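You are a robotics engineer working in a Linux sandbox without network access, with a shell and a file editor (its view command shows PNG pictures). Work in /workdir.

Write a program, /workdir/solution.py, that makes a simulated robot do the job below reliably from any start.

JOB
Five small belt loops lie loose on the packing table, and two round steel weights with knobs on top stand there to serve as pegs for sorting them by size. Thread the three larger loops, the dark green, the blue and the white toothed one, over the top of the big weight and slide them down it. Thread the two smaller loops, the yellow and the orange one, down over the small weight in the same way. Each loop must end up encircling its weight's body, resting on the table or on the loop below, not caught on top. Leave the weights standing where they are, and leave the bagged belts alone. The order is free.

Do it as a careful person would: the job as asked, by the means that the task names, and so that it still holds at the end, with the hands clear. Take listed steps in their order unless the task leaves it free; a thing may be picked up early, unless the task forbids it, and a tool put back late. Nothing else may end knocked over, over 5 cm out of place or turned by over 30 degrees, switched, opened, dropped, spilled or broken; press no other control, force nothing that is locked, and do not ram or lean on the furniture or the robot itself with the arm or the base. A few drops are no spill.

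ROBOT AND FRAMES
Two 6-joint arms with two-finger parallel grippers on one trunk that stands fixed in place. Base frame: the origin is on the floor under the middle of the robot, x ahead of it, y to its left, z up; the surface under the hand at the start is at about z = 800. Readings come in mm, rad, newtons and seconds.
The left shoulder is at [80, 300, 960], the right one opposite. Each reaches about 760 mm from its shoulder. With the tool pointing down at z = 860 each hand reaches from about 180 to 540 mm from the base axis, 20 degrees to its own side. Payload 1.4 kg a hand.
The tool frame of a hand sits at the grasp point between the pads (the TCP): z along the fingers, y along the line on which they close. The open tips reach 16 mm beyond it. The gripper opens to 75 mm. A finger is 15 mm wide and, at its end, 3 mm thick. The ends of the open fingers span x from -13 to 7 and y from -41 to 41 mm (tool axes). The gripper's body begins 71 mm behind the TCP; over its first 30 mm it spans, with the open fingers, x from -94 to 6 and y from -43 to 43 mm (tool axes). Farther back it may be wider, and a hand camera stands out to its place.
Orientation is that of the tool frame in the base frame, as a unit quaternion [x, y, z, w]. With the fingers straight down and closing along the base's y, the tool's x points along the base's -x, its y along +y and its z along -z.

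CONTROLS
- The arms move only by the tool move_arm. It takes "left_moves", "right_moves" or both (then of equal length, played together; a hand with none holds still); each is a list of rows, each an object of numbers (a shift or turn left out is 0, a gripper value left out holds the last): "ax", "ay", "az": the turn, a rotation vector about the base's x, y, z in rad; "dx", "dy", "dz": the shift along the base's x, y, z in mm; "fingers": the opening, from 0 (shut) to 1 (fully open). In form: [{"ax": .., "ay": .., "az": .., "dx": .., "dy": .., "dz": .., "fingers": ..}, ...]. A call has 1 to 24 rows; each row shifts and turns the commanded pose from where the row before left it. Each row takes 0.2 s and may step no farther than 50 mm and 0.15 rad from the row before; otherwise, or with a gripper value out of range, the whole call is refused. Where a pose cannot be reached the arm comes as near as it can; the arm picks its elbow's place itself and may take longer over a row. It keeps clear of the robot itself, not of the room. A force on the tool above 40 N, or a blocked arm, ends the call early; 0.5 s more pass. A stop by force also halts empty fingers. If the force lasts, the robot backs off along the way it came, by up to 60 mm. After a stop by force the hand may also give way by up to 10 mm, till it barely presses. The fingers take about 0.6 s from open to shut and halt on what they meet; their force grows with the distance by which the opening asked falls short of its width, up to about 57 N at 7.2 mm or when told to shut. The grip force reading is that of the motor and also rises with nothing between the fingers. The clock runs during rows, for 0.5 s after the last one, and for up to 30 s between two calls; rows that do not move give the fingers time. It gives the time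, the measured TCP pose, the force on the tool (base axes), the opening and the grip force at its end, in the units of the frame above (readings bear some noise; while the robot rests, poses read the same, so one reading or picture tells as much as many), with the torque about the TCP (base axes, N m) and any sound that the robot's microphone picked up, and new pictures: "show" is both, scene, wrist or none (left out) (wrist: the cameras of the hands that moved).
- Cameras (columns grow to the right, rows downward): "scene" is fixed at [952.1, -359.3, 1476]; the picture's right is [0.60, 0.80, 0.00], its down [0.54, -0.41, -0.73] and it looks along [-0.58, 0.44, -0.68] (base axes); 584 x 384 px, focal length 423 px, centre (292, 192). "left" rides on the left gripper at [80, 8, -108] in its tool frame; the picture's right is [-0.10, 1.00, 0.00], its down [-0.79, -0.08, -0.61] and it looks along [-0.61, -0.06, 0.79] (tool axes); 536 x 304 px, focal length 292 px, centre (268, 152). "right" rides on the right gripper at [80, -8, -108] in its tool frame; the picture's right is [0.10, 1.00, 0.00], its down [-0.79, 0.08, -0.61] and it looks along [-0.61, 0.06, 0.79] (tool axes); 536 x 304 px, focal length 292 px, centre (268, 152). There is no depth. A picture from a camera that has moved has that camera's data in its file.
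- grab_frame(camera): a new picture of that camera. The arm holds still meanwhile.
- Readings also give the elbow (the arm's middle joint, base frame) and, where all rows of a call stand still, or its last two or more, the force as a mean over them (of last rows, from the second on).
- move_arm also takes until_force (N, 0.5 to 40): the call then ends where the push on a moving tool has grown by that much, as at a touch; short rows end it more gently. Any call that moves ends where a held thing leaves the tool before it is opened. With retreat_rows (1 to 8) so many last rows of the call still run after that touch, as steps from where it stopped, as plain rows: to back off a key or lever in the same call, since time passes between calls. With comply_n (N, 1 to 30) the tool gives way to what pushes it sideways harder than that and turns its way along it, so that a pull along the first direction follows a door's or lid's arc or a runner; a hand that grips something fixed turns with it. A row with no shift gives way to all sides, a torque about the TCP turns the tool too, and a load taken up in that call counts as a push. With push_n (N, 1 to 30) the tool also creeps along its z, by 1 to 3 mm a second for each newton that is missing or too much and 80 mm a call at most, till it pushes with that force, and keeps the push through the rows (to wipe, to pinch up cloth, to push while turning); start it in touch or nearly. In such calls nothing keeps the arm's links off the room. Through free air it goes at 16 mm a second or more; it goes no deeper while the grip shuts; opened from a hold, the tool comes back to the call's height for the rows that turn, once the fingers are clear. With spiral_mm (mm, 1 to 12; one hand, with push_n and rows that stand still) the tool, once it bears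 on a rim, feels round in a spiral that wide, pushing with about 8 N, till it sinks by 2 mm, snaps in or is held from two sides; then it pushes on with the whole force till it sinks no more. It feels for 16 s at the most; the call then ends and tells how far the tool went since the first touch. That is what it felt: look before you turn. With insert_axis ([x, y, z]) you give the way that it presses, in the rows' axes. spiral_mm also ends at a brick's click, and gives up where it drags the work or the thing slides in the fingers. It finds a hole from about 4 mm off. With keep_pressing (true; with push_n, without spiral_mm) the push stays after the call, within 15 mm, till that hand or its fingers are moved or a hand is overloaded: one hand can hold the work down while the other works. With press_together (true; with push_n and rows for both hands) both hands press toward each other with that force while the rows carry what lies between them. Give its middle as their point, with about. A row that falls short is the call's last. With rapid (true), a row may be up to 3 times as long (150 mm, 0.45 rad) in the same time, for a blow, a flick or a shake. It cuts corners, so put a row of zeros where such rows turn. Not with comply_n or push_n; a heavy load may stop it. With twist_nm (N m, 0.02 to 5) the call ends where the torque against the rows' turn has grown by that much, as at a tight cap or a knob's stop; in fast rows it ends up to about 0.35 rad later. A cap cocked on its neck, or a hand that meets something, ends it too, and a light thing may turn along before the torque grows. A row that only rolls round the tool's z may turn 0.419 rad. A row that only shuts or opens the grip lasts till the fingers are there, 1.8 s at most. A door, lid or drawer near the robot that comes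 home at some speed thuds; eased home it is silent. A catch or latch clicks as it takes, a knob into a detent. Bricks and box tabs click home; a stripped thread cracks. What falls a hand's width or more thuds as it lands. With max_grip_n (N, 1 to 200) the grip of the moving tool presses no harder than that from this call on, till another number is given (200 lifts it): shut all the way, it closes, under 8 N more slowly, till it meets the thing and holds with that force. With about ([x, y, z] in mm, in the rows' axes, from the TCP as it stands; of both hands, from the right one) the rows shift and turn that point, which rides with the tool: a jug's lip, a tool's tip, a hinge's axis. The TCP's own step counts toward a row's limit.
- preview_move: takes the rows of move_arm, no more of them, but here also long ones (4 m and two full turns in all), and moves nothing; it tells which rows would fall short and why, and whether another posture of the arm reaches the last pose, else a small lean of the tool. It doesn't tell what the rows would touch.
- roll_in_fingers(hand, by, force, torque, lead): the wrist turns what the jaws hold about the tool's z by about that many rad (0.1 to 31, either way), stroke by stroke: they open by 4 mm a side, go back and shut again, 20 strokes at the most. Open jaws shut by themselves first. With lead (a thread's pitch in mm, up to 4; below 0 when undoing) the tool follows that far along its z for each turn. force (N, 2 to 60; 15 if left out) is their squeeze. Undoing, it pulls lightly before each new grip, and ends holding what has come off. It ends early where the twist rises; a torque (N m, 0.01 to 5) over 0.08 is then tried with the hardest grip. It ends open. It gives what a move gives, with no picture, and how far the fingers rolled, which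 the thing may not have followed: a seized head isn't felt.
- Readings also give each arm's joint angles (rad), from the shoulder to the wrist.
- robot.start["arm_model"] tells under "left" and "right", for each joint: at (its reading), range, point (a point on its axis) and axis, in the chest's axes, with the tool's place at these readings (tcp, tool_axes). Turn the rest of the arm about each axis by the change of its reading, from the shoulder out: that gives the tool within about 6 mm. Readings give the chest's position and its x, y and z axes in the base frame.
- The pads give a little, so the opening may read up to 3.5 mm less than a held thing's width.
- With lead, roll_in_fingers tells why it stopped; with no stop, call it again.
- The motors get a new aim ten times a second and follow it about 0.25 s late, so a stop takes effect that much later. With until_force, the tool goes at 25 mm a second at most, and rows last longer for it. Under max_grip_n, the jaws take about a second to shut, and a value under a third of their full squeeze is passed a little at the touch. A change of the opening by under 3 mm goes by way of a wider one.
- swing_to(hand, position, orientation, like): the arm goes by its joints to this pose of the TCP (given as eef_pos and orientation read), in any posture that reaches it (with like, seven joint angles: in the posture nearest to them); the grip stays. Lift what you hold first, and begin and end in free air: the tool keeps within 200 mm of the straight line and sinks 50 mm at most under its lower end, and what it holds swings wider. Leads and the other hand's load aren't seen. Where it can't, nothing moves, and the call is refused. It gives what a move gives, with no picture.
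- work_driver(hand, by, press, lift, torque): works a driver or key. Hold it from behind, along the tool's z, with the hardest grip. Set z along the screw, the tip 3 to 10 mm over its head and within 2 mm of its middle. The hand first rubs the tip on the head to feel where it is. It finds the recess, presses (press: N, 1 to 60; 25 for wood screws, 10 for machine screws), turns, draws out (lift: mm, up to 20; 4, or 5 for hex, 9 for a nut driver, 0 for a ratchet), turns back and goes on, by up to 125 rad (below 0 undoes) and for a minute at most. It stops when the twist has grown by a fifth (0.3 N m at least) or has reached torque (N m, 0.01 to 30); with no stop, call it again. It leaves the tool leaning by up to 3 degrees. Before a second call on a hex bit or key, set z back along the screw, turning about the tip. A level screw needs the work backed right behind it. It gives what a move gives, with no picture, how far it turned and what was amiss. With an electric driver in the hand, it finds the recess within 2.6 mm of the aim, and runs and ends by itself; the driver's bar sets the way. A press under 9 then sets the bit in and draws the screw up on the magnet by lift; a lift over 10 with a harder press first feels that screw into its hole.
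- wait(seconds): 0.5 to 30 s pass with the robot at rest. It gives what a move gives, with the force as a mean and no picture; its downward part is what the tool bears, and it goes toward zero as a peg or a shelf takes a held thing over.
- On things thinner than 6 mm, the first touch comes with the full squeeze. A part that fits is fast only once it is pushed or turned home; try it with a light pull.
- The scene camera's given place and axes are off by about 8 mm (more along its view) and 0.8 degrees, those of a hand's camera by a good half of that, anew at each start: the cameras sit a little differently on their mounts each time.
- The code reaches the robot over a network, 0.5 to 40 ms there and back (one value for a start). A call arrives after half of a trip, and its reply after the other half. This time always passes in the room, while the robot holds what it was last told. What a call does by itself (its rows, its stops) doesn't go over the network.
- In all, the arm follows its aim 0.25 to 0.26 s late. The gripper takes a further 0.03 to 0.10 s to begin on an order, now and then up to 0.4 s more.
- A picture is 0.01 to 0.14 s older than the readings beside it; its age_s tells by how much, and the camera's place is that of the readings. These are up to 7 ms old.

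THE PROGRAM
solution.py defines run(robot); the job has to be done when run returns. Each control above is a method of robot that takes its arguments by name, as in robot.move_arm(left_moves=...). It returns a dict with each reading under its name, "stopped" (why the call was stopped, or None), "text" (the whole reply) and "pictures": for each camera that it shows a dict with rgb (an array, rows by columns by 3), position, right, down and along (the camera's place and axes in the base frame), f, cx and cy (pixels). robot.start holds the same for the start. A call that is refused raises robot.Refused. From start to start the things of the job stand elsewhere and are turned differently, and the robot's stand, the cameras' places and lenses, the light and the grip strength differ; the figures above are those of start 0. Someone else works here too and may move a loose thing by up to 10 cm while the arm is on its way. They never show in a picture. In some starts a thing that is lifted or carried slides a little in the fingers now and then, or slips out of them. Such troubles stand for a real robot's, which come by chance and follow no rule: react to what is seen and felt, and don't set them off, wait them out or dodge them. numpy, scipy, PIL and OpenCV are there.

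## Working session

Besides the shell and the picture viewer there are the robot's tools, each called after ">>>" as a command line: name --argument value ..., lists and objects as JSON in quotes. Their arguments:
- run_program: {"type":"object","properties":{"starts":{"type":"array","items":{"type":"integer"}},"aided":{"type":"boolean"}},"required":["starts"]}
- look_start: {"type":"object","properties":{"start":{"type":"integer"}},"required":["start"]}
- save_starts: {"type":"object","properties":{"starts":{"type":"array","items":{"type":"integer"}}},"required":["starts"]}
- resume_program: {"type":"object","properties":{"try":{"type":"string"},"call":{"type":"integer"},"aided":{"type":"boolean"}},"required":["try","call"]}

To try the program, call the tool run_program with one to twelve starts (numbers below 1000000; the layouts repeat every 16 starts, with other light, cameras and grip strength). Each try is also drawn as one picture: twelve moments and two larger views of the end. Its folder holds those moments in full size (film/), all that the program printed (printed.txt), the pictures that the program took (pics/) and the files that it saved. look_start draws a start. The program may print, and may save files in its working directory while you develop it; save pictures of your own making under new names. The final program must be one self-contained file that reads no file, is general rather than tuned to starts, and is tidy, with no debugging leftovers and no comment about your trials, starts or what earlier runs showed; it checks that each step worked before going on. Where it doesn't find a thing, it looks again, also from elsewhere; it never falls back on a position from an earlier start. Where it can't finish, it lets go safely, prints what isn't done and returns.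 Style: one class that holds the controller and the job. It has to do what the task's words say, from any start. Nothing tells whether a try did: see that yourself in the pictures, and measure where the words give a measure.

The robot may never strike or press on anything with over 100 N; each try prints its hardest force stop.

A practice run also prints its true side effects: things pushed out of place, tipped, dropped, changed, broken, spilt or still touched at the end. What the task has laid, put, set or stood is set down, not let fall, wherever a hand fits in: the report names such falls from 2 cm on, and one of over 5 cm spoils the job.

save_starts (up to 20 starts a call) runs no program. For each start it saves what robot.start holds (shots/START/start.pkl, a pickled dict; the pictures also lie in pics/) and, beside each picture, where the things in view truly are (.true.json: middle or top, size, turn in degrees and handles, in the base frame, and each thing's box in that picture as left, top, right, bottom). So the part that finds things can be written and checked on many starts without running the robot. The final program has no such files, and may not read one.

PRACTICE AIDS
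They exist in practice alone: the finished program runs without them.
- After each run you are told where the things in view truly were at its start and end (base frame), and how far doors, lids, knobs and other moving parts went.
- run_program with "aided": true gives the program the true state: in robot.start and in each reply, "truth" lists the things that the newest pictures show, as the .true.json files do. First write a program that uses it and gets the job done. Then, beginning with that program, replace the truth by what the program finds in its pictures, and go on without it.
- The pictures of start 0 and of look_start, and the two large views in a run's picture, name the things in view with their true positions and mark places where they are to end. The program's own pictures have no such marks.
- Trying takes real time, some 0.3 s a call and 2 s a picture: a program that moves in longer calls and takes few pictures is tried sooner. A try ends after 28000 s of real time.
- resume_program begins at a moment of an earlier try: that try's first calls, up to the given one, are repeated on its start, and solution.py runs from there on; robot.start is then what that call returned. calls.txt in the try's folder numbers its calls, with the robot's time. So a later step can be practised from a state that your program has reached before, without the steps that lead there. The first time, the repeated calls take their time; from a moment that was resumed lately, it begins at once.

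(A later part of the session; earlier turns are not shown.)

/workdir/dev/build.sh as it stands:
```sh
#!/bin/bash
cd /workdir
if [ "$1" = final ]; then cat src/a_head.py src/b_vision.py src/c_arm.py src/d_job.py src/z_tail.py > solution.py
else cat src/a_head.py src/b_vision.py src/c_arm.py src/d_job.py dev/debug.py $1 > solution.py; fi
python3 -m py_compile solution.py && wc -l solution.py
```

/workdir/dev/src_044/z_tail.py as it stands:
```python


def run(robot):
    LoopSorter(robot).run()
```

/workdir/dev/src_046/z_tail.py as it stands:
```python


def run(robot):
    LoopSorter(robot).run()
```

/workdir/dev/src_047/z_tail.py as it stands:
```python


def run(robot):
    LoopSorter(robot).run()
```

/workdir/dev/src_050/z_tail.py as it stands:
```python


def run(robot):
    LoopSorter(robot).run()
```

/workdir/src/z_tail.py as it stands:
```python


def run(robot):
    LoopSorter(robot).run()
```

View /workdir/runs/053_start505/film.png

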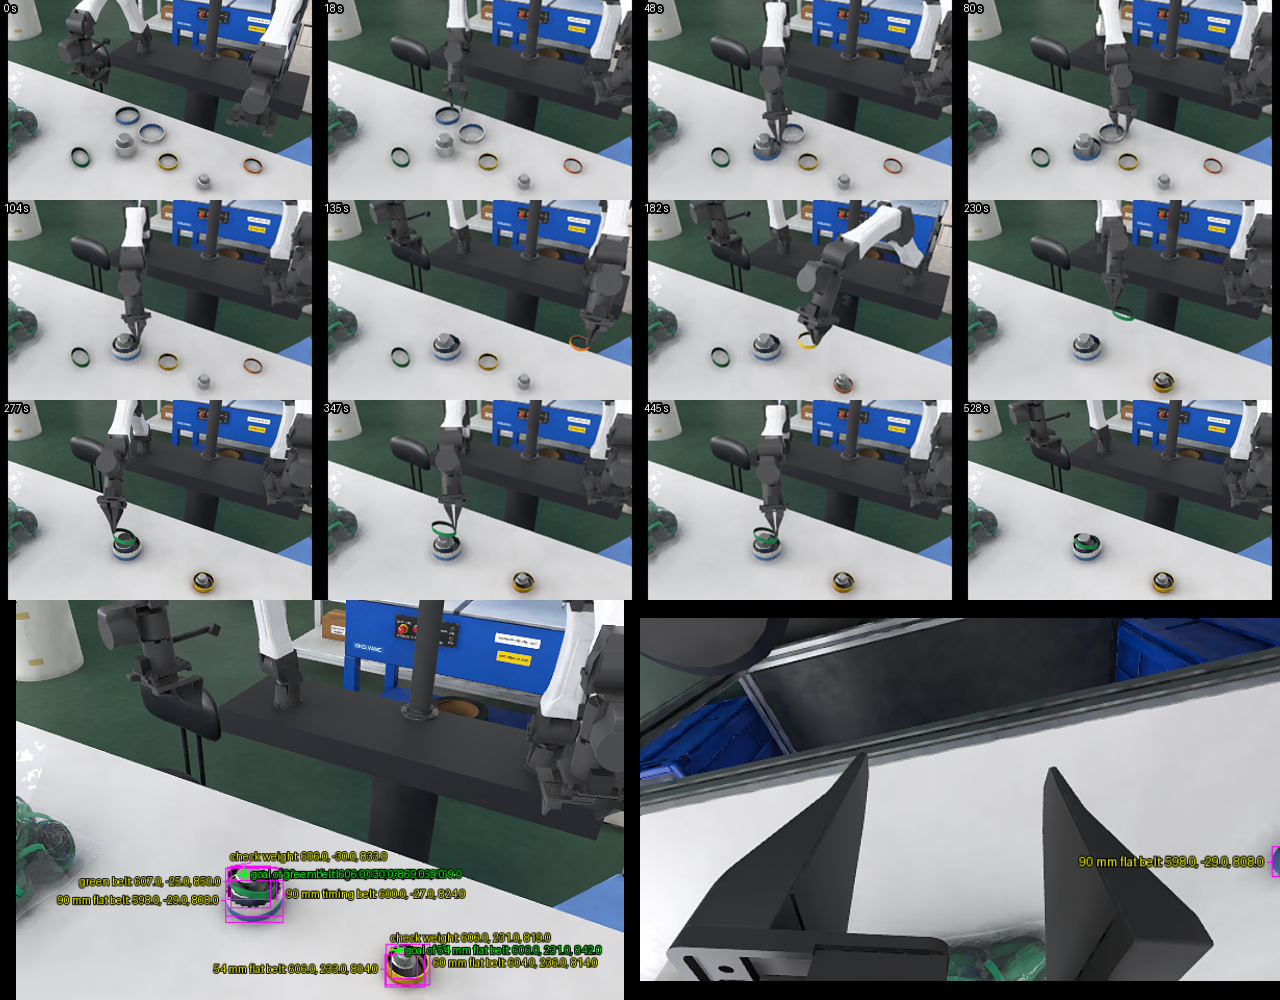

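```bash
cd /workdir && ls dev && ls runs | sed 's/_start.*//' | uniq -c | tr '\n' ' ' && ls runs/053_start505 && sed -n 120,200p runs/053_start505/calls.txt | cut -c1-220
```

```text
att.py
base.py
build.sh
cal1.py
cal2.py
cal3.py
cal4.py
cling.py
crop.py
debug.py
e1.py
e10.py
e11.py
e12.py
e13.py
e2.py
e3.py
e4.py
e5.py
e6.py
e7.py
e8.py
e9.py
ed.py
fr.py
grips.py
hex.py
hex2.py
kin.py
mk.sh
nudge.py
off.py
ovl.py
per.py
sheet.py
show.sh
slide.py
solution_028.py
solution_044.py
solution_047.py
solution_053.py
src_022
src_024
src_028
src_036
src_037
src_042
src_044
src_046
src_047
src_050
t_aug.py
t_crop.py
t_d.py
t_expo.py
t_expo2.py
t_false.py
t_fr.py
t_fr2.py
t_g.py
t_hand.py
t_held.py
t_ik.py
t_lead.py
t_lean.py
t_one.py
t_plan.py
t_re.py
t_sc2.py
t_sc3.py
t_sc4.py
t_scene.py
t_share.py
t_steel.py
t_tilt.py
t_tip.py
t_w.py
t_w2.py
t_wb.py
touch.py
touch2.py
tr.sh
vis0.py
vw.py
x1.py
x2.py
x3.py
x4.py
x5.py
x6.py
x7.py
      1 002       1 003       1 004       1 005       1 006       1 007       1 008       1 009       1 010       1 011       1 012       1 013       1 014       1 015       1 016       1 017       4 018       1 019       2 020       2 021       1 022       6 023      12 024      12 025       8 026       7 027      12 028       4 029      12 030       1 032       1 033       1 034      12 035      12 036      12 037       1 038      12 039       1 040       1 041      12 042      12 043      12 044      10 045       6 046      12 047       1 048      12 050       8 051       1 052      12 053 calls.txt
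film
film.png
pics
printed.txt
solution.py
120 196.4 s move_arm
121 197.9 s move_arm
122 199.1 s move_arm
123 200.4 s move_arm
124 201.2 s move_arm
125 203.4 s move_arm
126 204.8 s move_arm
127 205.5 s move_arm
128 209.1 s move_arm
129 212.7 s move_arm
130 213.4 s move_arm
131 215.8 s move_arm
132 217.6 s move_arm
133 218.3 s move_arm
134 219.7 s move_arm
135 221.9 s move_arm
136 222.8 s move_arm
137 223.9 s move_arm
138 226.3 s move_arm
139 227.0 s move_arm
140 230.0 s move_arm
141 230.7 s move_arm
142 233.2 s move_arm
143 234.6 s move_arm
144 235.3 s move_arm
145 237.0 s move_arm
146 237.8 s move_arm
147 239.5 s move_arm
148 240.4 s move_arm
149 241.4 s move_arm
150 242.2 s move_arm
151 244.5 s move_arm
152 245.9 s move_arm
153 247.7 s move_arm
154 248.4 s move_arm
155 251.1 s move_arm
156 252.2 s move_arm
157 253.0 s move_arm
158 254.8 s move_arm
159 255.8 s move_arm
160 256.5 s move_arm
161 258.6 s move_arm
162 260.1 s move_arm
163 261.5 s move_arm
164 263.5 s move_arm
165 264.2 s move_arm
166 266.9 s move_arm
167 268.0 s move_arm
168 268.8 s move_arm
169 270.5 s move_arm
170 271.5 s move_arm
171 272.2 s move_arm
172 273.7 s move_arm
173 274.5 s move_arm
174 277.0 s move_arm
175 277.0 s grab_frame
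176 278.7 s move_arm
177 281.2 s move_arm
178 283.4 s move_arm
179 285.0 s move_arm
180 286.5 s move_arm
181 287.9 s move_arm
182 288.6 s move_arm
183 291.0 s move_arm
184 294.0 s move_arm
185 294.7 s move_arm
186 298.0 s move_arm
187 299.9 s move_arm
188 300.7 s move_arm
189 302.0 s move_arm
190 304.1 s move_arm
191 305.1 s move_arm
192 306.2 s move_arm
193 308.5 s move_arm
194 309.3 s move_arm
195 311.9 s move_arm
196 312.6 s move_arm
197 315.3 s move_arm
198 316.5 s move_arm
199 317.2 s move_arm
200 319.1 s move_arm
```

```bash
cd /workdir && ls runs/053_start505/pics | grep png | tr '\n' ' ' | cut -c1-2500; echo; cat dev/sheet.py; head -c 1500 dev/debug.py; for f in dev/e[0-9]*.py; do echo "== $f"; head -3 $f | cut -c1-150; done
```

```text
000_left.png 000_right.png 000_scene.png 006_scene.png 009_right.png 013_right.png 020_right.png 023_right.png 027_right.png 030_right.png 033_right.png 037_right.png 041_right.png 045_left.png 049_right.png 053_right.png 061_right.png 063_right.png 067_right.png 071_right.png 076_right.png 080_right.png 084_right.png 088_left.png 092_left.png 099_left.png 101_left.png 105_left.png 108_left.png 110_left.png 113_left.png 117_left.png 121_left.png 123_left.png 127_left.png 135_left.png 137_left.png 140_left.png 144_left.png 146_left.png 150_left.png 154_left.png 157_right.png 161_right.png 167_right.png 170_right.png 173_right.png 175_right.png 179_right.png 184_right.png 187_right.png 191_right.png 196_right.png 199_right.png 203_right.png 205_right.png 207_scene.png 214_right.png 218_right.png 221_right.png 227_right.png 230_right.png 233_right.png 235_right.png 244_right.png 247_right.png 250_right.png 254_right.png 258_right.png 260_right.png 265_scene.png 272_right.png 277_left.png 280_right.png 283_right.png 289_right.png 291_right.png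 294_right.png 296_right.png 300_right.png 304_right.png 310_right.png 316_right.png 319_right.png 325_right.png 327_scene.png 334_right.png 338_left.png 342_right.png 345_right.png 353_right.png 355_right.png 359_right.png 361_right.png 363_right.png 366_right.png 369_right.png 372_right.png 

import sys,cv2,numpy as np,glob,os
def sheet(files,out,cols=3,scale=1):
    ims=[]
    for f in files:
        a=cv2.imread(f); 
        if scale!=1: a=cv2.resize(a,None,fx=scale,fy=scale,interpolation=cv2.INTER_CUBIC if scale>1 else cv2.INTER_AREA)
        cv2.putText(a,os.path.basename(f)[:-4],(4,14),0,0.5,(0,0,255),1); ims.append(a)
    H=max(a.shape[0] for a in ims);W=max(a.shape[1] for a in ims)
    ims=[cv2.copyMakeBorder(a,0,H-a.shape[0]+2,0,W-a.shape[1]+2,cv2.BORDER_CONSTANT) for a in ims]
    while len(ims)%cols: ims.append(np.zeros_like(ims[0]))
    cv2.imwrite(out,np.vstack([np.hstack(ims[i:i+cols]) for i in range(0,len(ims),cols)]))
if __name__=='__main__':
    sheet(sys.argv[3:],'/workdir/view/s.png',int(sys.argv[1]),float(sys.argv[2]))


import pickle, time, os, traceback
np.set_printoptions(precision=1, suppress=True, linewidth=200)
NAMES={'90 mm flat belt':'blue','90 mm timing belt':'white','green belt':'green','60 mm flat belt':'yellow','54 mm flat belt':'orange'}
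def tkey(t):
    if t['name']=='check weight': return 'big' if t['size'][0]>50 else 'small'
    return NAMES.get(t['name'])
class Dev(LoopSorter):
    def __init__(s, robot):
        s.f=open('trace.txt','w'); s.truth={}; s.nv=0; s.views=[]; s.calls=0; s.t0=time.time()
        super().__init__(robot)
    def say(s,*a): print('%3d %5.1f'%(s.calls,s.reading['time']),*a,file=s.f,flush=True)
    def play(s,hand,rows,**o):
        s.calls+=(len(rows)+23)//24
        try: super().play(hand,rows,**o)
        finally:
            if o.get('show'): s.note(s.reading)
    def note(s,r):
        for t in r.get('truth') or []:
            k=tkey(t)
            if k:
                old=s.truth.get(k)
                if old and k!=s.held and norm(np.subtract(old['centre'],t['centre']))>1.9: s.say('   TRUTH',k,old['centre'],'->',t['centre'],'tilt',t['tilt'])
                s.truth[k]=t
    def scene(s):
        s.calls+=1; r=s.robot.grab_frame(camera='scene'); s.note(r); return s.view(r['pictures']['scene'])
    def view(s,pic,hand=None):
        v=super().view(pic,hand); s.nv+=1; v['n']=s.nv; v['rgb']=pic['rgb']; v['fits']={}
        s.views.append(dict(n=s.nv,pic={k:pic[k] for k in ('rgb','position','right','down','along','f','cx','cy')},hand=hand,measured== dev/e1.py
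def run(robot):
    print(os.getcwd())
    s=H(robot)
== dev/e10.py
def run(robot):
    s=H(robot); h='left'
    t=tr(robot.start,'60 mm')
== dev/e11.py
def run(robot):
    s=H(robot); h='right'
    t=brief(s,h)
== dev/e12.py
def run(robot):
    s=H(robot); rng=np.random.default_rng(0)
    h='right'
== dev/e13.py
def run(robot):
    s=H(robot); rng=np.random.default_rng(int(robot.start['right_eef_pos'][0]*10))
    for h in ('left','right'):
== dev/e2.py
def run(robot):
    s=H(robot); h='right'
    s.go(h,[400,-300,950],tool(0,0))
== dev/e3.py
def run(robot):
    s=H(robot); h='right'
    s.go(h,[400,-300,950],tool(0,0))
== dev/e4.py
def run(robot):
    s=H(robot); h='right'
    s.go(h,[400,-300,950],tool(0,0))
== dev/e5.py
def run(robot):
    s=H(robot); h='right'
    W=np.array([466,-48,0.]); R=s.cmd[h][1]; Y=R[:,1]*[1,1,0]
== dev/e6.py
def run(robot):
    s=H(robot); h='right'
    R=s.cmd[h][1]; Y=R[:,1]*[1,1,0]
== dev/e7.py
def run(robot):
    s=H(robot); h='right'
    s.go(h,[400,-300,950],tool(0,0))
== dev/e8.py
def run(robot):
    s=H(robot); h='right'
    s.go(h,[400,-300,950],tool(0,0))
== dev/e9.py
def run(robot):
    s=H(robot); h='right'
    W=np.array([466,-48,0.]); t=brief(s,h)
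```

```bash
cd /workdir && P=runs/053_start505/pics; python3 dev/sheet.py 3 1 $P/179_right.png $P/184_right.png $P/187_right.png $P/191_right.png $P/196_right.png $P/199_right.png $P/227_right.png $P/230_right.png $P/233_right.png $P/235_right.png $P/244_right.png $P/247_right.png; for i in 3 4 5 6 7 8 9 11; do echo "== e$i"; cat dev/e$i.py; done
```

```text
== e3
def run(robot):
    s=H(robot); h='right'
    s.go(h,[400,-300,950],tool(0,0))
    t=tr(robot.start,'green')
    for k in range(4):
        c=np.array(t['centre'])*[1,1,0]; y=rad(t['yaw'])
        R=tool(y,minpitch(s,h,c+[20,-10,880],y))
        s.go(h,c+[0,0,850],R,still=6,f=0.2)
        t=find(s,h,'green')
        if np.hypot(*(np.array(t['centre'])-c)[:2])<2: break
    fw=np.array([np.cos(y),np.sin(y),0])
    p=c+[0,0,810]-10*fw
    s.go(h,p+[0,0,30],R,still=1)
    s.go(h,p,R,show='wrist',step=8,still=2,tag='down')
    for f in (0.6,0.7,0.75,0.8,0.9,1.0,0.72):
        r=s.go(h,p,R,f=f,show='wrist',still=4,tag='spread'); tr(r,'green')
    r=s.go(h,p+[-10,0,60],R,show='both',step=10,still=2);t=tr(r,'green')
    R2=rv([0,0,-y])@R
    r=s.go(h,[470,-320,880],R2,show='wrist');t=tr(r,'green')
    r=s.go(h,[470,-320,812],R2,show='wrist',step=10);t=tr(r,'green')
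    r=s.go(h,[470,-320,812],R2,f=0.2,still=4)
    r=s.go(h,[450,-320,880],R2,show='both');t=tr(r,'green')
    c=np.array(t['centre'])*[1,1,0]
    for a in (0,45,90):
        R=tool(rad(t['yaw']+a),0)
        s.go(h,c+[0,0,860],R,f=0.2,still=2)
        servo(s,h,c+[0,0,840],R)
        s.go(h,s.cmd[h][0]-[0,0,26],R,step=8,still=2)
        for f in (0.72,1.0):
            r=s.go(h,s.cmd[h][0],R,f=f,show='wrist',still=4,tag='spread'); tr(r,'green')
        s.go(h,s.cmd[h][0],R,f=0.2,still=4)
        r=s.go(h,c+[0,0,860],R,show='wrist'); t2=tr(r,'green'); c=np.array(t2['centre'])*[1,1,0]
    s.save()
== e4
def run(robot):
    s=H(robot); h='right'
    s.go(h,[400,-300,950],tool(0,0))
    t=tr(robot.start,'green'); W=np.array(big(robot.start)[0]['centre'])*[1,1,0]
    yw=s.radial(h,W)
    R=tool(yw,rad(15))
    s.go(h,W+[0,0,910],R,still=3)
    s.go(h,W+[0,0,835],R,still=3,step=10)
    s.go(h,W+[0,0,835],R,f=0,still=6,max_grip_n=10,show='wrist',tag='gauge')
    s.go(h,W+[0,0,835],R,f=1,still=4,max_grip_n=200)
    s.go(h,W+[0,0,910],R,still=1)
    for k in range(4):
        c=np.array(t['centre'])*[1,1,0]; y=rad((t['yaw']+90)%180-90)
        R=tool(y,rad(20))
        g=c+R[:,1]*-23.3-R[:,2]*[1,1,0]*12
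        s.go(h,g+[0,0,860],R,still=6,f=0.35)
        t=find(s,h,'green')
        if np.hypot(*(np.array(t['centre'])-c)[:2])<2: break
    servo(s,h,g+[0,0,840],R)
    s.go(h,s.cmd[h][0]-[0,0,21],R,step=8,still=2)
    s.go(h,s.cmd[h][0],R,f=0,still=5); brief(s,h)
    s.go(h,g+[0,0,910],R)
    R=tool(yw,rad(20))
    p=W+R[:,1]*-23.3-R[:,2]*[1,1,0]*12+[0,0,895]
    s.go(h,p,R,still=2)
    for k in range(3):
        t=brief(s,h); e=(W-t['centre'])*[1,1,0]
        s.go(h,s.cmd[h][0]+e,R,still=2)
    for k in range(7):
        s.go(h,s.cmd[h][0]-[0,0,10],R,still=3,step=4); t=brief(s,h)
    s.shot('scene')
    s.save()
== e5
def run(robot):
    s=H(robot); h='right'
    W=np.array([466,-48,0.]); R=s.cmd[h][1]; Y=R[:,1]*[1,1,0]
    s.go(h,s.cmd[h][0]-Y*4,R,still=2); brief(s,h)
    for k in range(4):
        s.go(h,s.cmd[h][0]-[0,0,8],R,still=3,step=4); t=brief(s,h)
    print('pull')
    for k in range(5):
        s.go(h,s.cmd[h][0]-Y*8,R,still=3,step=4); t=brief(s,h)
    s.go(h,s.cmd[h][0]+Y*30,R,still=3,step=4); t=brief(s,h)
    print('press')
    for k in range(4):
        s.go(h,s.cmd[h][0]-[0,0,15],R,still=3,step=4); t=brief(s,h)
    s.save()
== e6
def run(robot):
    s=H(robot); h='right'
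    R=s.cmd[h][1]; Y=R[:,1]*[1,1,0]
    s.go(h,s.cmd[h][0],R,f=0.15,still=4); brief(s,h)
    s.go(h,s.cmd[h][0]+[0,0,50],R,still=2,step=8); t=brief(s,h)
    c=np.array(t['centre'])*[1,1,0]
    y=rad((t['yaw']+90)%180-90); R=tool(y,rad(20))
    s.go(h,c+[0,0,880]-70*np.array([np.cos(y),np.sin(y),0]),tool(y,rad(40)),f=1,still=3); t=brief(s,h)
    g=c-R[:,2]*[1,1,0]*14
    s.go(h,g+[0,0,905],R,f=0.58,still=3)
    servo(s,h,g+[0,0,895],R); brief(s,h)
    for k in range(6):
        s.go(h,s.cmd[h][0]-[0,0,18],R,still=3,step=5); t=brief(s,h)
    s.go(h,g+[0,0,910],R,still=1); brief(s,h)
    s.save()
== e7
def run(robot):
    s=H(robot); h='right'
    s.go(h,[400,-300,950],tool(0,0))
    t=tr(robot.start,'green'); W=np.array(big(robot.start)[0]['centre'])*[1,1,0]
    yw=s.radial(h,W)
    def over(t,dy,off,f,pitch=15):
        for k in range(4):
            c=np.array(t['centre'])*[1,1,0]; y=rad((t['yaw']+dy+90)%180-90)
            R=tool(y,rad(pitch)); fw=np.array([np.cos(y),np.sin(y),0])
            g=c-R[:,2]*[1,1,0]*12+fw*off
            s.go(h,g+[0,0,860],R,still=6,f=f)
            t=find(s,h,'green')
            if np.hypot(*(np.array(t['centre'])-c)[:2])<2: break
        servo(s,h,g+[0,0,840],R)
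        s.go(h,s.cmd[h][0]-[0,0,21],R,step=8,still=2)
        return g,R
    print('long axis squeeze')
    g,R=over(t,90,22,1,20); brief(s,h)
    for f in (0.9,0.8,0.7,0.5):
        s.go(h,s.cmd[h][0],R,f=f,still=4); brief(s,h)
    s.go(h,s.cmd[h][0],R,f=1,still=4); 
    s.go(h,g+[0,0,860],R); t=find(s,h,'green')
    print('outside grip')
    g,R=over(t,0,0,1,20)
    s.go(h,s.cmd[h][0],R,f=0.61,still=5); brief(s,h)
    s.go(h,g+[0,0,910],R)
    R=tool(yw,rad(20))
    p=W-R[:,2]*[1,1,0]*12+[0,0,895]
    s.go(h,p,R,still=2)
    for k in range(2):
        t=brief(s,h); e=(W-t['centre'])*[1,1,0]
        s.go(h,s.cmd[h][0]+e,R,still=2)
    for k in range(3):
        s.go(h,s.cmd[h][0]-[0,0,14],R,still=3,step=4); t=brief(s,h)
    s.go(h,s.cmd[h][0],R,f=0.9,still=4); brief(s,h)
    s.go(h,s.cmd[h][0]+[0,0,50],R,still=2,step=8); t=brief(s,h)
    s.go(h,s.cmd[h][0],R,f=0.57,still=4)
    print('press')
    for k in range(5):
        s.go(h,s.cmd[h][0]-[0,0,27],R,still=3,step=5); t=brief(s,h)
    s.go(h,p+[0,0,20],R,still=1); brief(s,h)
    s.save()
== e8
def run(robot):
    s=H(robot); h='right'
    s.go(h,[400,-300,950],tool(0,0))
    t=tr(robot.start,'green'); W=np.array(big(robot.start)[0]['centre'])*[1,1,0]
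    yw=s.radial(h,W)
    for k in range(4):
        c=np.array(t['centre'])*[1,1,0]; y=rad((t['yaw']+90+90)%180-90)
        P=minpitch(s,h,c+[0,0,880]+40*np.array([np.sin(y),-np.cos(y),0]),y,20); R=tool(y,P)
        g=c-R[:,2]*[1,1,0]*12-R[:,1]*40
        s.go(h,g+[0,0,860],R,still=6,f=0.3)
        t=find(s,h,'green')
        if np.hypot(*(np.array(t['centre'])-c)[:2])<2: break
    servo(s,h,g+[0,0,840],R)
    s.go(h,s.cmd[h][0]-[0,0,21],R,step=8,still=2)
    s.go(h,s.cmd[h][0],R,f=0,still=5); brief(s,h)
    s.go(h,g+[-25,0,910],R)
    R=tool(yw,P)
    p=W-R[:,2]*[1,1,0]*12-R[:,1]*40+[0,0,895]
    s.go(h,p,R,still=2)
    for k in range(3):
        t=brief(s,h); e=(W-t['centre'])*[1,1,0]
        if np.linalg.norm(e)>30: return
        s.go(h,s.cmd[h][0]+e,R,still=2)
    for k in range(4):
        s.go(h,s.cmd[h][0]-[0,0,11],R,still=3,step=4); t=brief(s,h)
    s.go(h,s.cmd[h][0]+[0,0,8],R,f=0.14,still=4); brief(s,h)
    s.go(h,s.cmd[h][0]+[0,0,50],R,still=2,step=8); t=brief(s,h)
    s.save()
== e9
def run(robot):
    s=H(robot); h='right'
    W=np.array([466,-48,0.]); t=brief(s,h)
    y=rad(31); R=tool(y,rad(20)); fw=np.array([np.cos(y),np.sin(y),0])
    g=W-fw*32
    s.go(h,g+[0,0,900],R,f=1,still=3)
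    servo(s,h,g+[0,0,880],R)
    s.go(h,s.cmd[h][0]-[0,0,22],R,still=2,step=6); brief(s,h)
    for k in range(3):
        s.go(h,s.cmd[h][0]+fw*9,R,still=2,step=4); brief(s,h)
    for f in (0.93,0.86,0.8):
        s.go(h,s.cmd[h][0],R,f=f,still=4); brief(s,h)
    s.go(h,s.cmd[h][0],R,f=1,still=4)
    s.go(h,s.cmd[h][0]+[0,0,50]-fw*10,R,still=2,step=8); t=brief(s,h)
    c=np.array(t['centre'])*[1,1,0]
    y=rad((t['yaw']+90)%180-90); R=tool(y,rad(15))
    g=c-R[:,2]*[1,1,0]*14
    s.go(h,g+[0,0,905],R,f=0.58,still=3)
    servo(s,h,g+[0,0,890],R); brief(s,h)
    print('press')
    for k in range(4):
        s.go(h,s.cmd[h][0]-[0,0,27],R,still=3,step=5); t=brief(s,h)
    s.go(h,s.cmd[h][0]+[0,0,130],R,still=1); brief(s,h)
    s.save()
== e11
def run(robot):
    s=H(robot); h='right'
    t=brief(s,h)
    c=np.array(t['centre'])*[1,1,0]
    y=rad(31-30); R=tool(y,rad(14))
    g=c-R[:,2]*[1,1,0]*16+[-3,0,0]
    s.go(h,g+[0,0,915],R,f=0.8,still=3)
    servo(s,h,g+[0,0,885],R); brief(s,h)
    print('press')
    for k in range(5):
        s.go(h,s.cmd[h][0]-[0,0,14 if k<1 else 24],R,still=3,step=5); t=brief(s,h); s.shot('scene')
    s.go(h,s.cmd[h][0]+[0,0,140],R,still=1); brief(s,h)
    s.save()
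```

View /workdir/view/s.png

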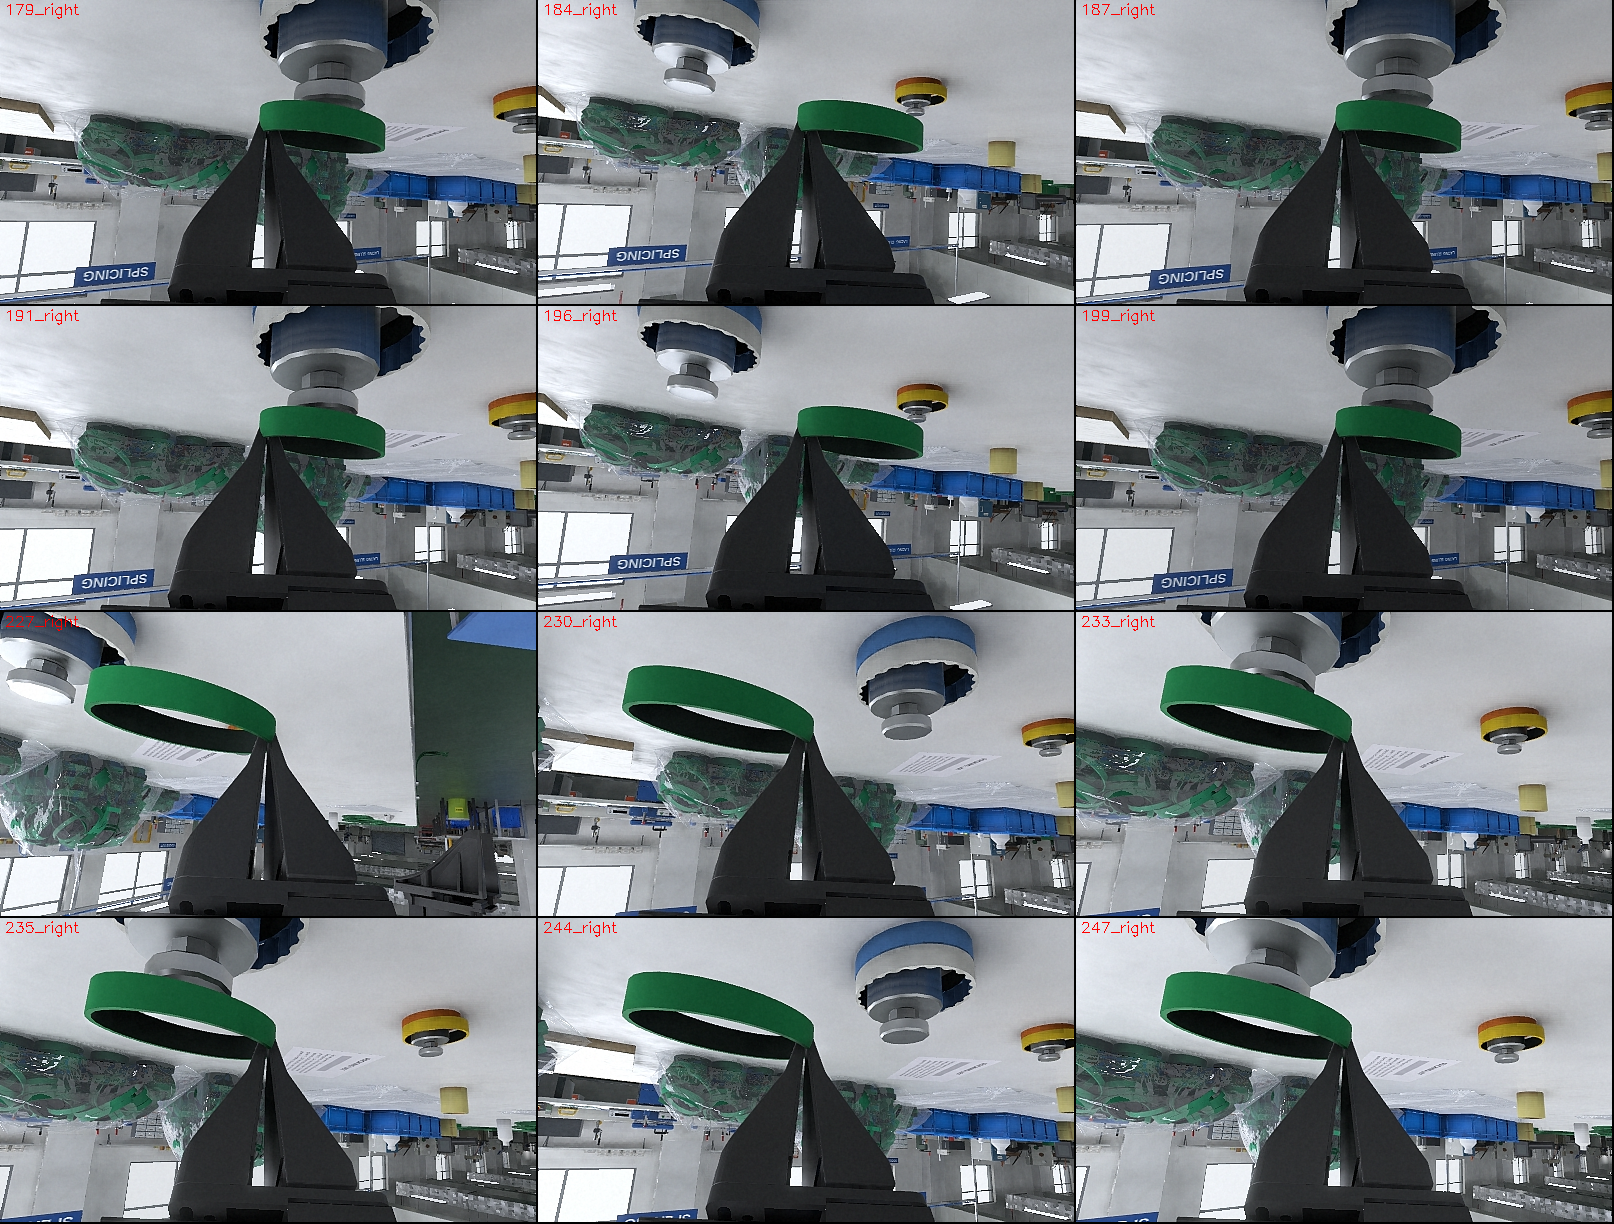

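```bash
cd /workdir && for r in 003 004 005 006 007 008 009 010 011 012 013; do d=$(ls -d runs/${r}_*); echo "=== $d $(grep -c . $d/printed.txt) $(tail -40 $d/solution.py | grep -m1 -E "print\('" | cut -c1-60)"; done; sed -n 1,200p dev/base.py | grep -n "def brief" -A8; cut -c1-200 runs/008_*/printed.txt | head -70
```

```text
=== runs/003_start0 26         if name in t['name']: print('   ',t)
=== runs/004_start0 11         if name in t['name']: print('   ',t); return t
=== runs/005_start0 26             if pr: print('   ',t)
=== runs/006_start0 25 
=== runs/007_start0 63 
=== runs/008_start8 37     print('      ',name,t and (t['centre'],t['yaw'],t['tilt'
=== runs/009_start8 32             if pr: print('   ',t)
=== runs/010_start8 25     print('      ',name,t and (t['centre'],t['yaw'],t['tilt'
=== runs/011_start8 60     print('long axis squeeze')
=== runs/012_start8 15     print('      ',name,t and (t['centre'],t['yaw'],t['tilt'
=== runs/013_start8 30     print('      ',name,t and (t['centre'],t['yaw'],t['tilt'
63:def brief(s,h,name='green',cam=None):
64-    r=s.shot(cam or h); t=tr(r,name,False); b=big(r)
65-    print('      ',name,t and (t['centre'],t['yaw'],t['tilt'],t['foot_top_z'],t['size']),'W',b and (b[0]['centre'],b[0]['tilt']))
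66-    return t
 right t 1.1 aim [ 400. -300.  950.] err [-3.2 -1.1 -4.6] rot [0.2 1.1 0.1] F [0.0, -0.6, -2.1] op 74.9 0.1 
    {'name': 'green belt', 'centre': [541.0, -226.0, 806.0], 'size': [83.0, 49.0, 13.0], 'yaw': 143.0, 'tilt': 0, 'foot_top_z': [800.0, 813.0]}
 right t 3.9 aim [466. -48. 910.] err [-2.  -2.4  4.2] rot [ 0.1  0.1 -0.4] F [-5.0, -2.8, -1.0] op 74.9 0.1 
 right t 6.6 aim [466. -48. 835.] err [2.5 0.2 7.4] rot [ 0.5 -0.5 -0.3] F [0.4, 0.1, 1.6] op 74.9 0.0 
gauge right t 9.7 aim [466. -48. 835.] err [1.8 0.7 4.4] rot [ 0.4 -0.4 -0.1] F [-3.2, -3.4, 0.9] op 58.5 8.9 
 right t 11.4 aim [466. -48. 835.] err [2.1 0.6 4.3] rot [ 0.5 -0.5 -0.1] F [1.4, 0.4, 0.4] op 74.5 0.0 
 right t 12.8 aim [466. -48. 910.] err [ 0.4 -3.1 -9.2] rot [-0.3  0.9 -0.2] F [0.7, 0.6, -2.0] op 74.5 0.1 
 right t 16.7 aim [ 523.7 -242.1  860. ] err [-3.   2.   4.7] rot [ 0.2 -0.2  0.6] F [-3.7, -0.3, 1.4] op 26.1 0.0 
    {'name': 'green belt', 'centre': [541.0, -226.0, 806.0], 'size': [83.0, 49.0, 13.0], 'yaw': 143.0, 'tilt': 0, 'foot_top_z': [800.0, 813.0]}
 right t 17.6 aim [ 523.7 -242.1  840. ] err [-0.6  2.3  6. ] rot [ 0.2 -0.5  0.6] F [-0.7, 0.7, 1.6] op 26.1 0.0 
 right t 18.8 aim [ 524.3 -244.5  834. ] err [0.  3.6 7.4] rot [ 0.2 -0.6  0.5] F [-0.7, 0.9, 1.5] op 26.1 0.1 
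 right t 19.9 aim [ 523.7 -245.7  832.6] err [0.5 2.2 7.2] rot [ 0.2 -0.6  0.1] F [0.3, 0.2, 1.2] op 26.1 0.1 
 right t 21.4 aim [ 523.7 -245.7  811.6] err [-0.2  2.1  7.8] rot [ 0.2 -0.6  0.1] F [-0.1, 0.4, 1.3] op 26.1 0.1 
 right t 23.3 aim [ 523.7 -245.7  811.6] err [0.3 2.  7.6] rot [ 0.4 -0.6  0.2] F [-0.4, 0.1, 2.1] op 3.5 58.1 
       green ([543.0, -227.0, 808.0], 139.0, 4, [799.0, 817.0], [83.0, 49.0, 13.0]) W ([466.0, -48.0, 833.0], 0)
 right t 24.7 aim [ 523.7 -242.1  910. ] err [-3.1  0.4 -5.6] rot [0.1 1.2 0.2] F [2.6, 0.4, -1.7] op 3.5 57.9 
 right t 27.8 aim [474.8 -70.  895. ] err [-1.3 -1.2  1.3] rot [-0.1 -0.1 -0.4] F [-4.1, -2.9, -0.9] op 3.5 58.3 
       green ([466.0, -51.0, 883.0], -154.0, 3, [874.0, 892.0], [83.0, 49.0, 13.0]) W ([466.0, -48.0, 833.0], 0)
 right t 28.9 aim [474.8 -67.  895. ] err [-0.5 -1.4  1.9] rot [-0.1 -0.4 -0.2] F [-3.0, -2.2, -1.3] op 3.5 58.1 
       green ([467.0, -48.0, 884.0], -153.0, 2, [875.0, 892.0], [83.0, 49.0, 13.0]) W ([466.0, -48.0, 833.0], 0)
 right t 30.1 aim [473.8 -67.  895. ] err [-0.  -0.3  2.1] rot [ 0.  -0.3 -0.1] F [-2.2, -2.3, -0.6] op 3.5 57.9 
       green ([466.0, -47.0, 884.0], -153.0, 2, [875.0, 892.0], [83.0, 49.0, 13.0]) W ([466.0, -48.0, 833.0], 0)
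 right t 31.2 aim [473.8 -68.  895. ] err [0.3 0.2 2.1] rot [ 0.  -0.3 -0.1] F [-2.1, -0.8, -0.6] op 3.5 57.8 
 right t 33.0 aim [473.8 -68.  885. ] err [-0.2 -0.   5.5] rot [ 0.  -0.3 -0.1] F [-1.4, -1.3, 0.9] op 3.5 58.3 
       green ([466.0, -47.0, 877.0], -153.0, 2, [869.0, 885.0], [83.0, 49.0, 13.0]) W ([466.0, -48.0, 833.0], 0)
 right t 34.7 aim [473.8 -68.  875. ] err [0.6 0.1 8. ] rot [ 0.1 -0.7 -0.1] F [3.2, 1.1, 3.8] op 3.5 58.1 
       green ([466.0, -47.0, 870.0], -153.0, 2, [862.0, 878.0], [83.0, 49.0, 13.0]) W ([466.0, -48.0, 833.0], 0)
 right t 36.4 aim [473.8 -68.  865. ] err [ 0.5  0.5 17.5] rot [ 0.1 -0.7 -0.1] F [3.5, 2.9, 8.9] op 3.5 58.5 
       green ([466.0, -47.0, 870.0], -153.0, 2, [862.0, 878.0], [83.0, 49.0, 13.0]) W ([466.0, -48.0, 833.0], 0)
 right t 38.2 aim [473.8 -68.  855. ] err [ 0.9  0.6 27.1] rot [ 0.3 -1.  -0.1] F [2.7, 1.4, 11.8] op 3.5 57.3 
       green ([466.0, -47.0, 870.0], -153.0, 2, [862.0, 877.0], [83.0, 49.0, 13.0]) W ([466.0, -48.0, 833.0], 0)
 right t 39.9 aim [473.8 -68.  845. ] err [ 0.6  0.9 36.6] rot [ 0.6 -1.6 -0.1] F [-0.8, -0.4, 14.0] op 3.5 58.3 
       green ([466.0, -47.0, 870.0], -153.0, 2, [863.0, 877.0], [83.0, 49.0, 13.0]) W ([466.0, -48.0, 833.0], 0)
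 right t 41.6 aim [473.8 -68.  835. ] err [ 1.1  1.1 46. ] rot [ 0.8 -1.8 -0.2] F [-1.5, -2.1, 17.1] op 3.5 58.8 
       green ([467.0, -46.0, 870.0], -153.0, 2, [862.0, 877.0], [83.0, 49.0, 13.0]) W ([466.0, -48.0, 833.0], 0)
 right t 43.4 aim [473.8 -68.  825. ] err [ 2.   1.8 55.3] rot [ 1.2 -2.7 -0.1] F [-4.3, -3.4, 18.6] op 3.5 57.6 
       green ([468.0, -46.0, 870.0], -153.0, 2, [862.0, 878.0], [83.0, 49.0, 13.0]) W ([466.0, -48.0, 833.0], 0)
```

```bash
cd /workdir && sed -n 25,200p dev/debug.py
```

```text
                s.truth[k]=t
    def scene(s):
        s.calls+=1; r=s.robot.grab_frame(camera='scene'); s.note(r); return s.view(r['pictures']['scene'])
    def view(s,pic,hand=None):
        v=super().view(pic,hand); s.nv+=1; v['n']=s.nv; v['rgb']=pic['rgb']; v['fits']={}
        s.views.append(dict(n=s.nv,pic={k:pic[k] for k in ('rgb','position','right','down','along','f','cx','cy')},hand=hand,measured=hand and s.measured(hand),fix=hand and s.fix[hand].copy(),
            opening=hand and s.opening(hand),place=dict(s.place),truth=dict(s.truth),held=s.held,threaded=list(s.threaded),matches=[]))
        return v
    def match(s,view,name,prior,spread):
        pose,share=super().match(view,name,prior,spread)
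        s.views[view['n']-1]['matches'].append(dict(name=name,prior=prior,spread=np.array(spread,float),pose=pose,share=share,cam=view['pose'].copy(),tool=view.get('tool'),place=dict(s.place)))
        if not getattr(s,'quiet',0):
            o=offset(pose,prior); s.say('   match v%d'%view['n'],name,'%.2f'%share,o[:3],np.degrees(o[3:]),'n',len(s.outline(view,name,pose)[0]),'sp %.1f'%spread[0])
        return pose,share
    def discover(s,view,name,*a,**k):
        s.quiet=1; r=super().discover(view,name,*a,**k); s.quiet=0
        s.say('discover v%d'%view['n'],view['hand'],name,r and s.place[name][:3,3],r and round(np.degrees(tilt(s.place[name]))),s.truth.get(name,{}).get('centre'),s.truth.get(name,{}).get('tilt')); return r
    def follow(s,view,name,slack,least=.42):
        r=super().follow(view,name,slack,least); h=view['hand']
        if r and s.held and name in s.truth and s.held in s.truth and name in WEIGHTS:
            mid=lambda k:apply(s.place[k],np.array([[0,0,THINGS[k]['height']/2]]))[0]
            s.say('   rel seen',mid(s.held)-mid(name),'true',np.subtract(s.truth[s.held]['centre'],s.truth[name]['centre']),'tilt %.1f'%np.degrees(np.arccos(min(1,s.place[s.held][2,2]))),s.truth[s.held]['tilt'],'fix',s.fix[h][:3],np.degrees(s.fix[h][3:]))
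        elif r: s.say('   fix',s.fix[h][:3],np.degrees(s.fix[h][3:]))
        return r
    def move(s,hand,goal,step=30.0,opening=None,touching=False):
        m=super().move(hand,goal,step,opening,touching)
        s.say('move',hand[0],goal[:3,3],'lean %.0f'%np.degrees(np.arccos(min(1,-goal[2,2]))),'hd %.0f'%np.degrees(heading(goal)),'miss',m,'rot %.1f'%np.degrees(norm(offset(goal,s.tool(hand))[3:])),'F',s.reading[hand+'_wrist_force'],'op',s.opening(hand),'T' if touching else '')
        return m
    def grip(s,hand,opening):
        super().grip(hand,opening); s.say('grip %.1f'%opening,'->',s.opening(hand))
    def choose(s,name,spot=None):
        r=super().choose(name,spot); p=r[1]
        s.say('CHOOSE',name,spot,r[0],'lean %.0f'%np.degrees(np.arccos(min(1,-p[2,2]))),'nu %.0f'%np.degrees(np.arccos(abs(p[0,1]))),'excess %.0f'%r[2]); return r
    def descent(s,hand):
        r=super().descent(hand); s.say('DESCENT',s.held,*[(p[:3,3],round(float(q),1)) for p,q in r]); return r
    def finish(s):
        s.scene()
        s.say('end real %.0f'%(time.time()-s.t0), 'leads', {h:(1000*l).round().tolist() for h,l in s.lead.items()})
        pickle.dump(s.views,open('views.pkl','wb'))
def run(robot):
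    d=Dev(robot)
    _i=Setback.__init__
    def init(e,*a): Exception.__init__(e,*a); d.say('SETBACK',*a)
    Setback.__init__=init
    try: (globals().get('experiment') or Dev.run)(d)
    finally: d.finish()
```

```bash
cd /workdir && cut -c1-170 runs/011_*/printed.txt | head -64; ls runs/011_*/pics | grep png | tr '\n' ' '
```

```text
 right t 1.1 aim [ 400. -300.  950.] err [-2.7 -0.9 -4.7] rot [0.2 1.  0.1] F [0.3, -0.7, -1.8] op 74.9 0.1 
    {'name': 'green belt', 'centre': [541.0, -226.0, 806.0], 'size': [83.0, 49.0, 13.0], 'yaw': 143.0, 'tilt': 0, 'foot_top_z': [800.0, 813.0]}
long axis squeeze
 right t 4.7 aim [ 551.8 -211.7  860. ] err [-1.9 -3.   3.9] rot [-0.4  0.1 -0.4] F [-6.3, -1.0, -0.4] op 74.9 0.1 
    {'name': 'green belt', 'centre': [541.0, -226.0, 806.0], 'size': [83.0, 49.0, 13.0], 'yaw': 143.0, 'tilt': 0, 'foot_top_z': [800.0, 813.0]}
 right t 5.6 aim [ 551.8 -211.7  840. ] err [ 3.2 -2.1  7.7] rot [-0.3 -0.7 -0.4] F [0.5, 0.5, 2.2] op 74.9 0.0 
 right t 6.7 aim [ 548.5 -209.6  832.3] err [ 2.9 -1.7  4.2] rot [-0.2 -0.4 -0. ] F [5.3, -0.2, 2.1] op 74.9 0.0 
 right t 7.8 aim [ 548.9 -210.   835.8] err [ 2.1 -1.6  0.3] rot [-0.2 -0.4 -0. ] F [1.5, 0.0, 0.9] op 74.9 0.1 
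 right t 9.4 aim [ 548.9 -210.   814.8] err [ 4.  -2.1  7.9] rot [-0.2 -0.8 -0.2] F [0.6, -0.1, 2.1] op 74.9 0.2 
       green ([541.0, -226.0, 806.0], 143.0, 0, [800.0, 813.0], [83.0, 49.0, 13.0]) W ([466.0, -48.0, 833.0], 0)
 right t 11.1 aim [ 548.9 -210.   814.8] err [ 4.4 -2.1  6.8] rot [-0.3 -1.  -0.2] F [1.0, -0.4, 1.1] op 67.9 0.2 
       green ([541.0, -226.0, 806.0], 143.0, 0, [800.0, 813.0], [83.0, 49.0, 13.0]) W ([466.0, -48.0, 833.0], 0)
 right t 12.8 aim [ 548.9 -210.   814.8] err [ 4.4 -2.2  6.5] rot [-0.1 -0.9 -0.2] F [-3.9, 0.2, 1.2] op 60.1 0.1 
       green ([538.0, -228.0, 806.0], 141.0, 0, [800.0, 813.0], [83.0, 49.0, 13.0]) W ([466.0, -48.0, 833.0], 0)
 right t 14.6 aim [ 548.9 -210.   814.8] err [ 4.8 -1.4  6.3] rot [-0.1 -1.  -0.1] F [-3.4, 0.3, 0.9] op 52.6 0.1 
       green ([535.0, -228.0, 806.0], 142.0, 0, [800.0, 813.0], [83.0, 49.0, 13.0]) W ([466.0, -48.0, 833.0], 0)
 right t 16.3 aim [ 548.9 -210.   814.8] err [ 4.9 -1.   6.3] rot [-0.1 -1.  -0.1] F [-2.2, -0.2, 0.4] op 37.8 0.0 
       green ([534.0, -230.0, 806.0], 142.0, 0, [800.0, 813.0], [83.0, 49.0, 13.0]) W ([466.0, -48.0, 833.0], 0)
 right t 18.1 aim [ 548.9 -210.   814.8] err [ 4.9 -1.1  6.3] rot [-0.1 -1.  -0.1] F [-1.8, 0.5, 1.0] op 74.9 0.1 
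 right t 19.2 aim [ 551.8 -211.7  860. ] err [-0.5 -0.7 -8.1] rot [-0.3  1.  -0.2] F [-0.8, 0.3, -1.9] op 74.9 0.1 
    {'name': 'green belt', 'centre': [534.0, -230.0, 806.0], 'size': [83.0, 49.0, 13.0], 'yaw': 142.0, 'tilt': 0, 'foot_top_z': [800.0, 813.0]}
outside grip
 right t 23.8 aim [ 530.8 -227.5  860. ] err [ 0.1 -0.6  0.2] rot [0.3 0.4 0.1] F [-2.7, -1.5, -1.8] op 74.9 0.1 
    {'name': 'green belt', 'centre': [534.0, -230.0, 806.0], 'size': [83.0, 49.0, 13.0], 'yaw': 142.0, 'tilt': 0, 'foot_top_z': [800.0, 813.0]}
 right t 24.7 aim [ 530.8 -227.5  840. ] err [ 3.1 -0.5  9.2] rot [ 0.5 -0.6  0.1] F [-0.4, 0.2, 1.7] op 74.9 0.1 
 right t 25.8 aim [ 527.6 -226.9  830.8] err [ 1.9 -1.1  6.7] rot [ 0.3 -0.2  0.2] F [-0.7, -0.2, 1.6] op 74.9 0.1 
 right t 26.9 aim [ 528.9 -226.4  833.3] err [ 0.1 -0.3  4.1] rot [0.3 0.1 0.2] F [-5.3, -1.9, 1.0] op 74.9 0.0 
 right t 28.4 aim [ 528.9 -226.4  812.3] err [ 1.6 -0.6  4.8] rot [ 0.4 -0.5  0.2] F [1.7, 0.8, 1.8] op 74.9 0.0 
 right t 30.4 aim [ 528.9 -226.4  812.3] err [-1.5 -3.7  4.1] rot [-0.4  0.1 -0. ] F [-0.6, -0.8, 2.7] op 45.6 0.7 
       green ([531.0, -233.0, 806.0], 140.0, 0, [800.0, 813.0], [83.0, 49.0, 13.0]) W ([466.0, -48.0, 833.0], 0)
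 right t 31.7 aim [ 530.8 -227.5  910. ] err [ -2.6  -3.5 -11.2] rot [-0.3  1.  -0.2] F [-0.2, 0.5, -2.1] op 45.6 0.5 
 right t 34.8 aim [462.5 -50.2 895. ] err [-1.4 -1.2  3.2] rot [ 0.1 -0.2 -0.6] F [-4.3, -3.0, 0.2] op 45.6 0.1 
       green ([538.0, -226.0, 806.0], 147.0, 0, [800.0, 813.0], [83.0, 49.0, 13.0]) W ([466.0, -48.0, 833.0], 0)
 right t 37.0 aim [390.5 127.8 895. ] err [ 0.6 -0.9  4.3] rot [ 0.7 -0.   0.3] F [-2.2, -4.1, 0.3] op 45.6 0.1 
       green ([538.0, -226.0, 806.0], 147.0, 0, [800.0, 813.0], [83.0, 49.0, 13.0]) W ([466.0, -48.0, 833.0], 0)
 right t 37.8 aim [318.5 305.8 895. ] err [  70.4 -172.2    4.3] rot [ 0.7 -0.2  0.1] F [-3.3, -4.5, 0.4] op 45.6 0.1 
 right t 39.8 aim [318.5 305.8 881. ] err [  69.6 -173.1   -9.7] rot [-0.7  0.9  0.2] F [-0.5, -0.1, -1.9] op 45.6 0.1 
       green ([538.0, -226.0, 806.0], 147.0, 0, [800.0, 813.0], [83.0, 49.0, 13.0]) W ([466.0, -48.0, 833.0], 0)
 right t 41.7 aim [318.5 305.8 867. ] err [  69.3 -173.    -8.1] rot [-0.5  0.7  0.2] F [5.1, 4.8, 0.4] op 45.6 0.1 
       green ([538.0, -226.0, 806.0], 147.0, 0, [800.0, 813.0], [83.0, 49.0, 13.0]) W ([466.0, -48.0, 833.0], 0)
 right t 43.6 aim [318.5 305.8 853. ] err [  68.9 -173.4   -9.3] rot [-0.7  0.8  0.2] F [5.5, 6.6, -0.2] op 45.6 0.1 
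       green ([538.0, -226.0, 806.0], 147.0, 0, [800.0, 813.0], [83.0, 49.0, 13.0]) W ([466.0, -48.0, 833.0], 0)
 right t 45.4 aim [318.5 305.8 853. ] err [  68.9 -173.6  -10.2] rot [-0.7  0.9  0.2] F [4.1, 4.6, 0.2] op 67.5 0.0 
       green ([538.0, -226.0, 806.0], 147.0, 0, [800.0, 813.0], [83.0, 49.0, 13.0]) W ([466.0, -48.0, 833.0], 0)
 right t 47.3 aim [318.5 305.8 903. ] err [  70.2 -172.4   -3.7] rot [ 0.7 -0.1  0.1] F [-1.5, -2.5, 0.5] op 67.5 0.0 
       green ([538.0, -226.0, 806.0], 147.0, 0, [800.0, 813.0], [83.0, 49.0, 13.0]) W ([466.0, -48.0, 833.0], 0)
 right t 49.0 aim [318.5 305.8 903. ] err [  70.1 -172.    -2.8] rot [ 0.4 -0.2  0.2] F [-0.8, -2.6, 0.9] op 42.5 0.1 
press
 right t 51.4 aim [318.5 305.8 876. ] err [  67.6 -174.6  -15.9] rot [-0.8  0.7  0.1] F [4.2, 5.6, -0.5] op 42.5 0.1 
       green ([538.0, -226.0, 806.0], 147.0, 0, [800.0, 813.0], [83.0, 49.0, 13.0]) W ([466.0, -48.0, 833.0], 0)
 right t 53.7 aim [318.5 305.8 849. ] err [  67.  -175.2  -17.9] rot [-0.8  0.8  0.1] F [4.6, 5.5, -0.1] op 42.5 0.0 
       green ([538.0, -226.0, 806.0], 147.0, 0, [800.0, 813.0], [83.0, 49.0, 13.0]) W ([466.0, -48.0, 833.0], 0)
 right t 56.0 aim [318.5 305.8 822. ] err [  68.  -174.    -1.9] rot [-0.1  0.2  0.1] F [6.5, 7.7, 4.3] op 42.5 0.1 
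       green ([538.0, -226.0, 806.0], 147.0, 0, [800.0, 813.0], [83.0, 49.0, 13.0]) W ([466.0, -48.0, 833.0], 0)
 right t 58.4 aim [318.5 305.8 795. ] err [  67.7 -173.8   23.7] rot [ 0.4 -0.1  0.2] F [-0.7, -1.5, 10.6] op 42.1 0.0 
       green ([538.0, -226.0, 806.0], 147.0, 0, [800.0, 813.0], [83.0, 49.0, 13.0]) W ([466.0, -48.0, 833.0], 0)
 right t 60.7 aim [318.5 305.8 768. ] err [  67.8 -173.6   49.1] rot [ 0.7 -0.5  0.3] F [-4.7, -6.6, 18.3] op 42.1 0.0 
       green ([538.0, -226.0, 806.0], 147.0, 0, [800.0, 813.0], [83.0, 49.0, 13.0]) W ([466.0, -48.0, 833.0], 0)
 right t 63.9 aim [462.5 -50.2 915. ] err [  67.7 -170.7   -8.7] rot [ 0.7 -0.1 -0.1] F [-1.0, -0.7, -0.9] op 42.5 0.1 
       green ([551.0, -262.0, 806.0], 158.0, 0, [800.0, 813.0], [83.0, 49.0, 13.0]) W ([538.0, -205.0, 833.0], 0)
000_left.png 000_right.png 000_scene.png 003_right.png 009_right.png 012_right.png 014_right.png 016_right.png 019_right.png 022_right.png 025_right.png 032_right.png 035_right.png 038_right.png 041_right.png 043_right.png 046_right.png 048_right.png 050_right.png 054_right.png 056_right.png 059_right.png 061_right.png 063_right.png 066_right.png 
```

```bash
cd /workdir && dev/build.sh
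```

```text
1205 solution.py
```

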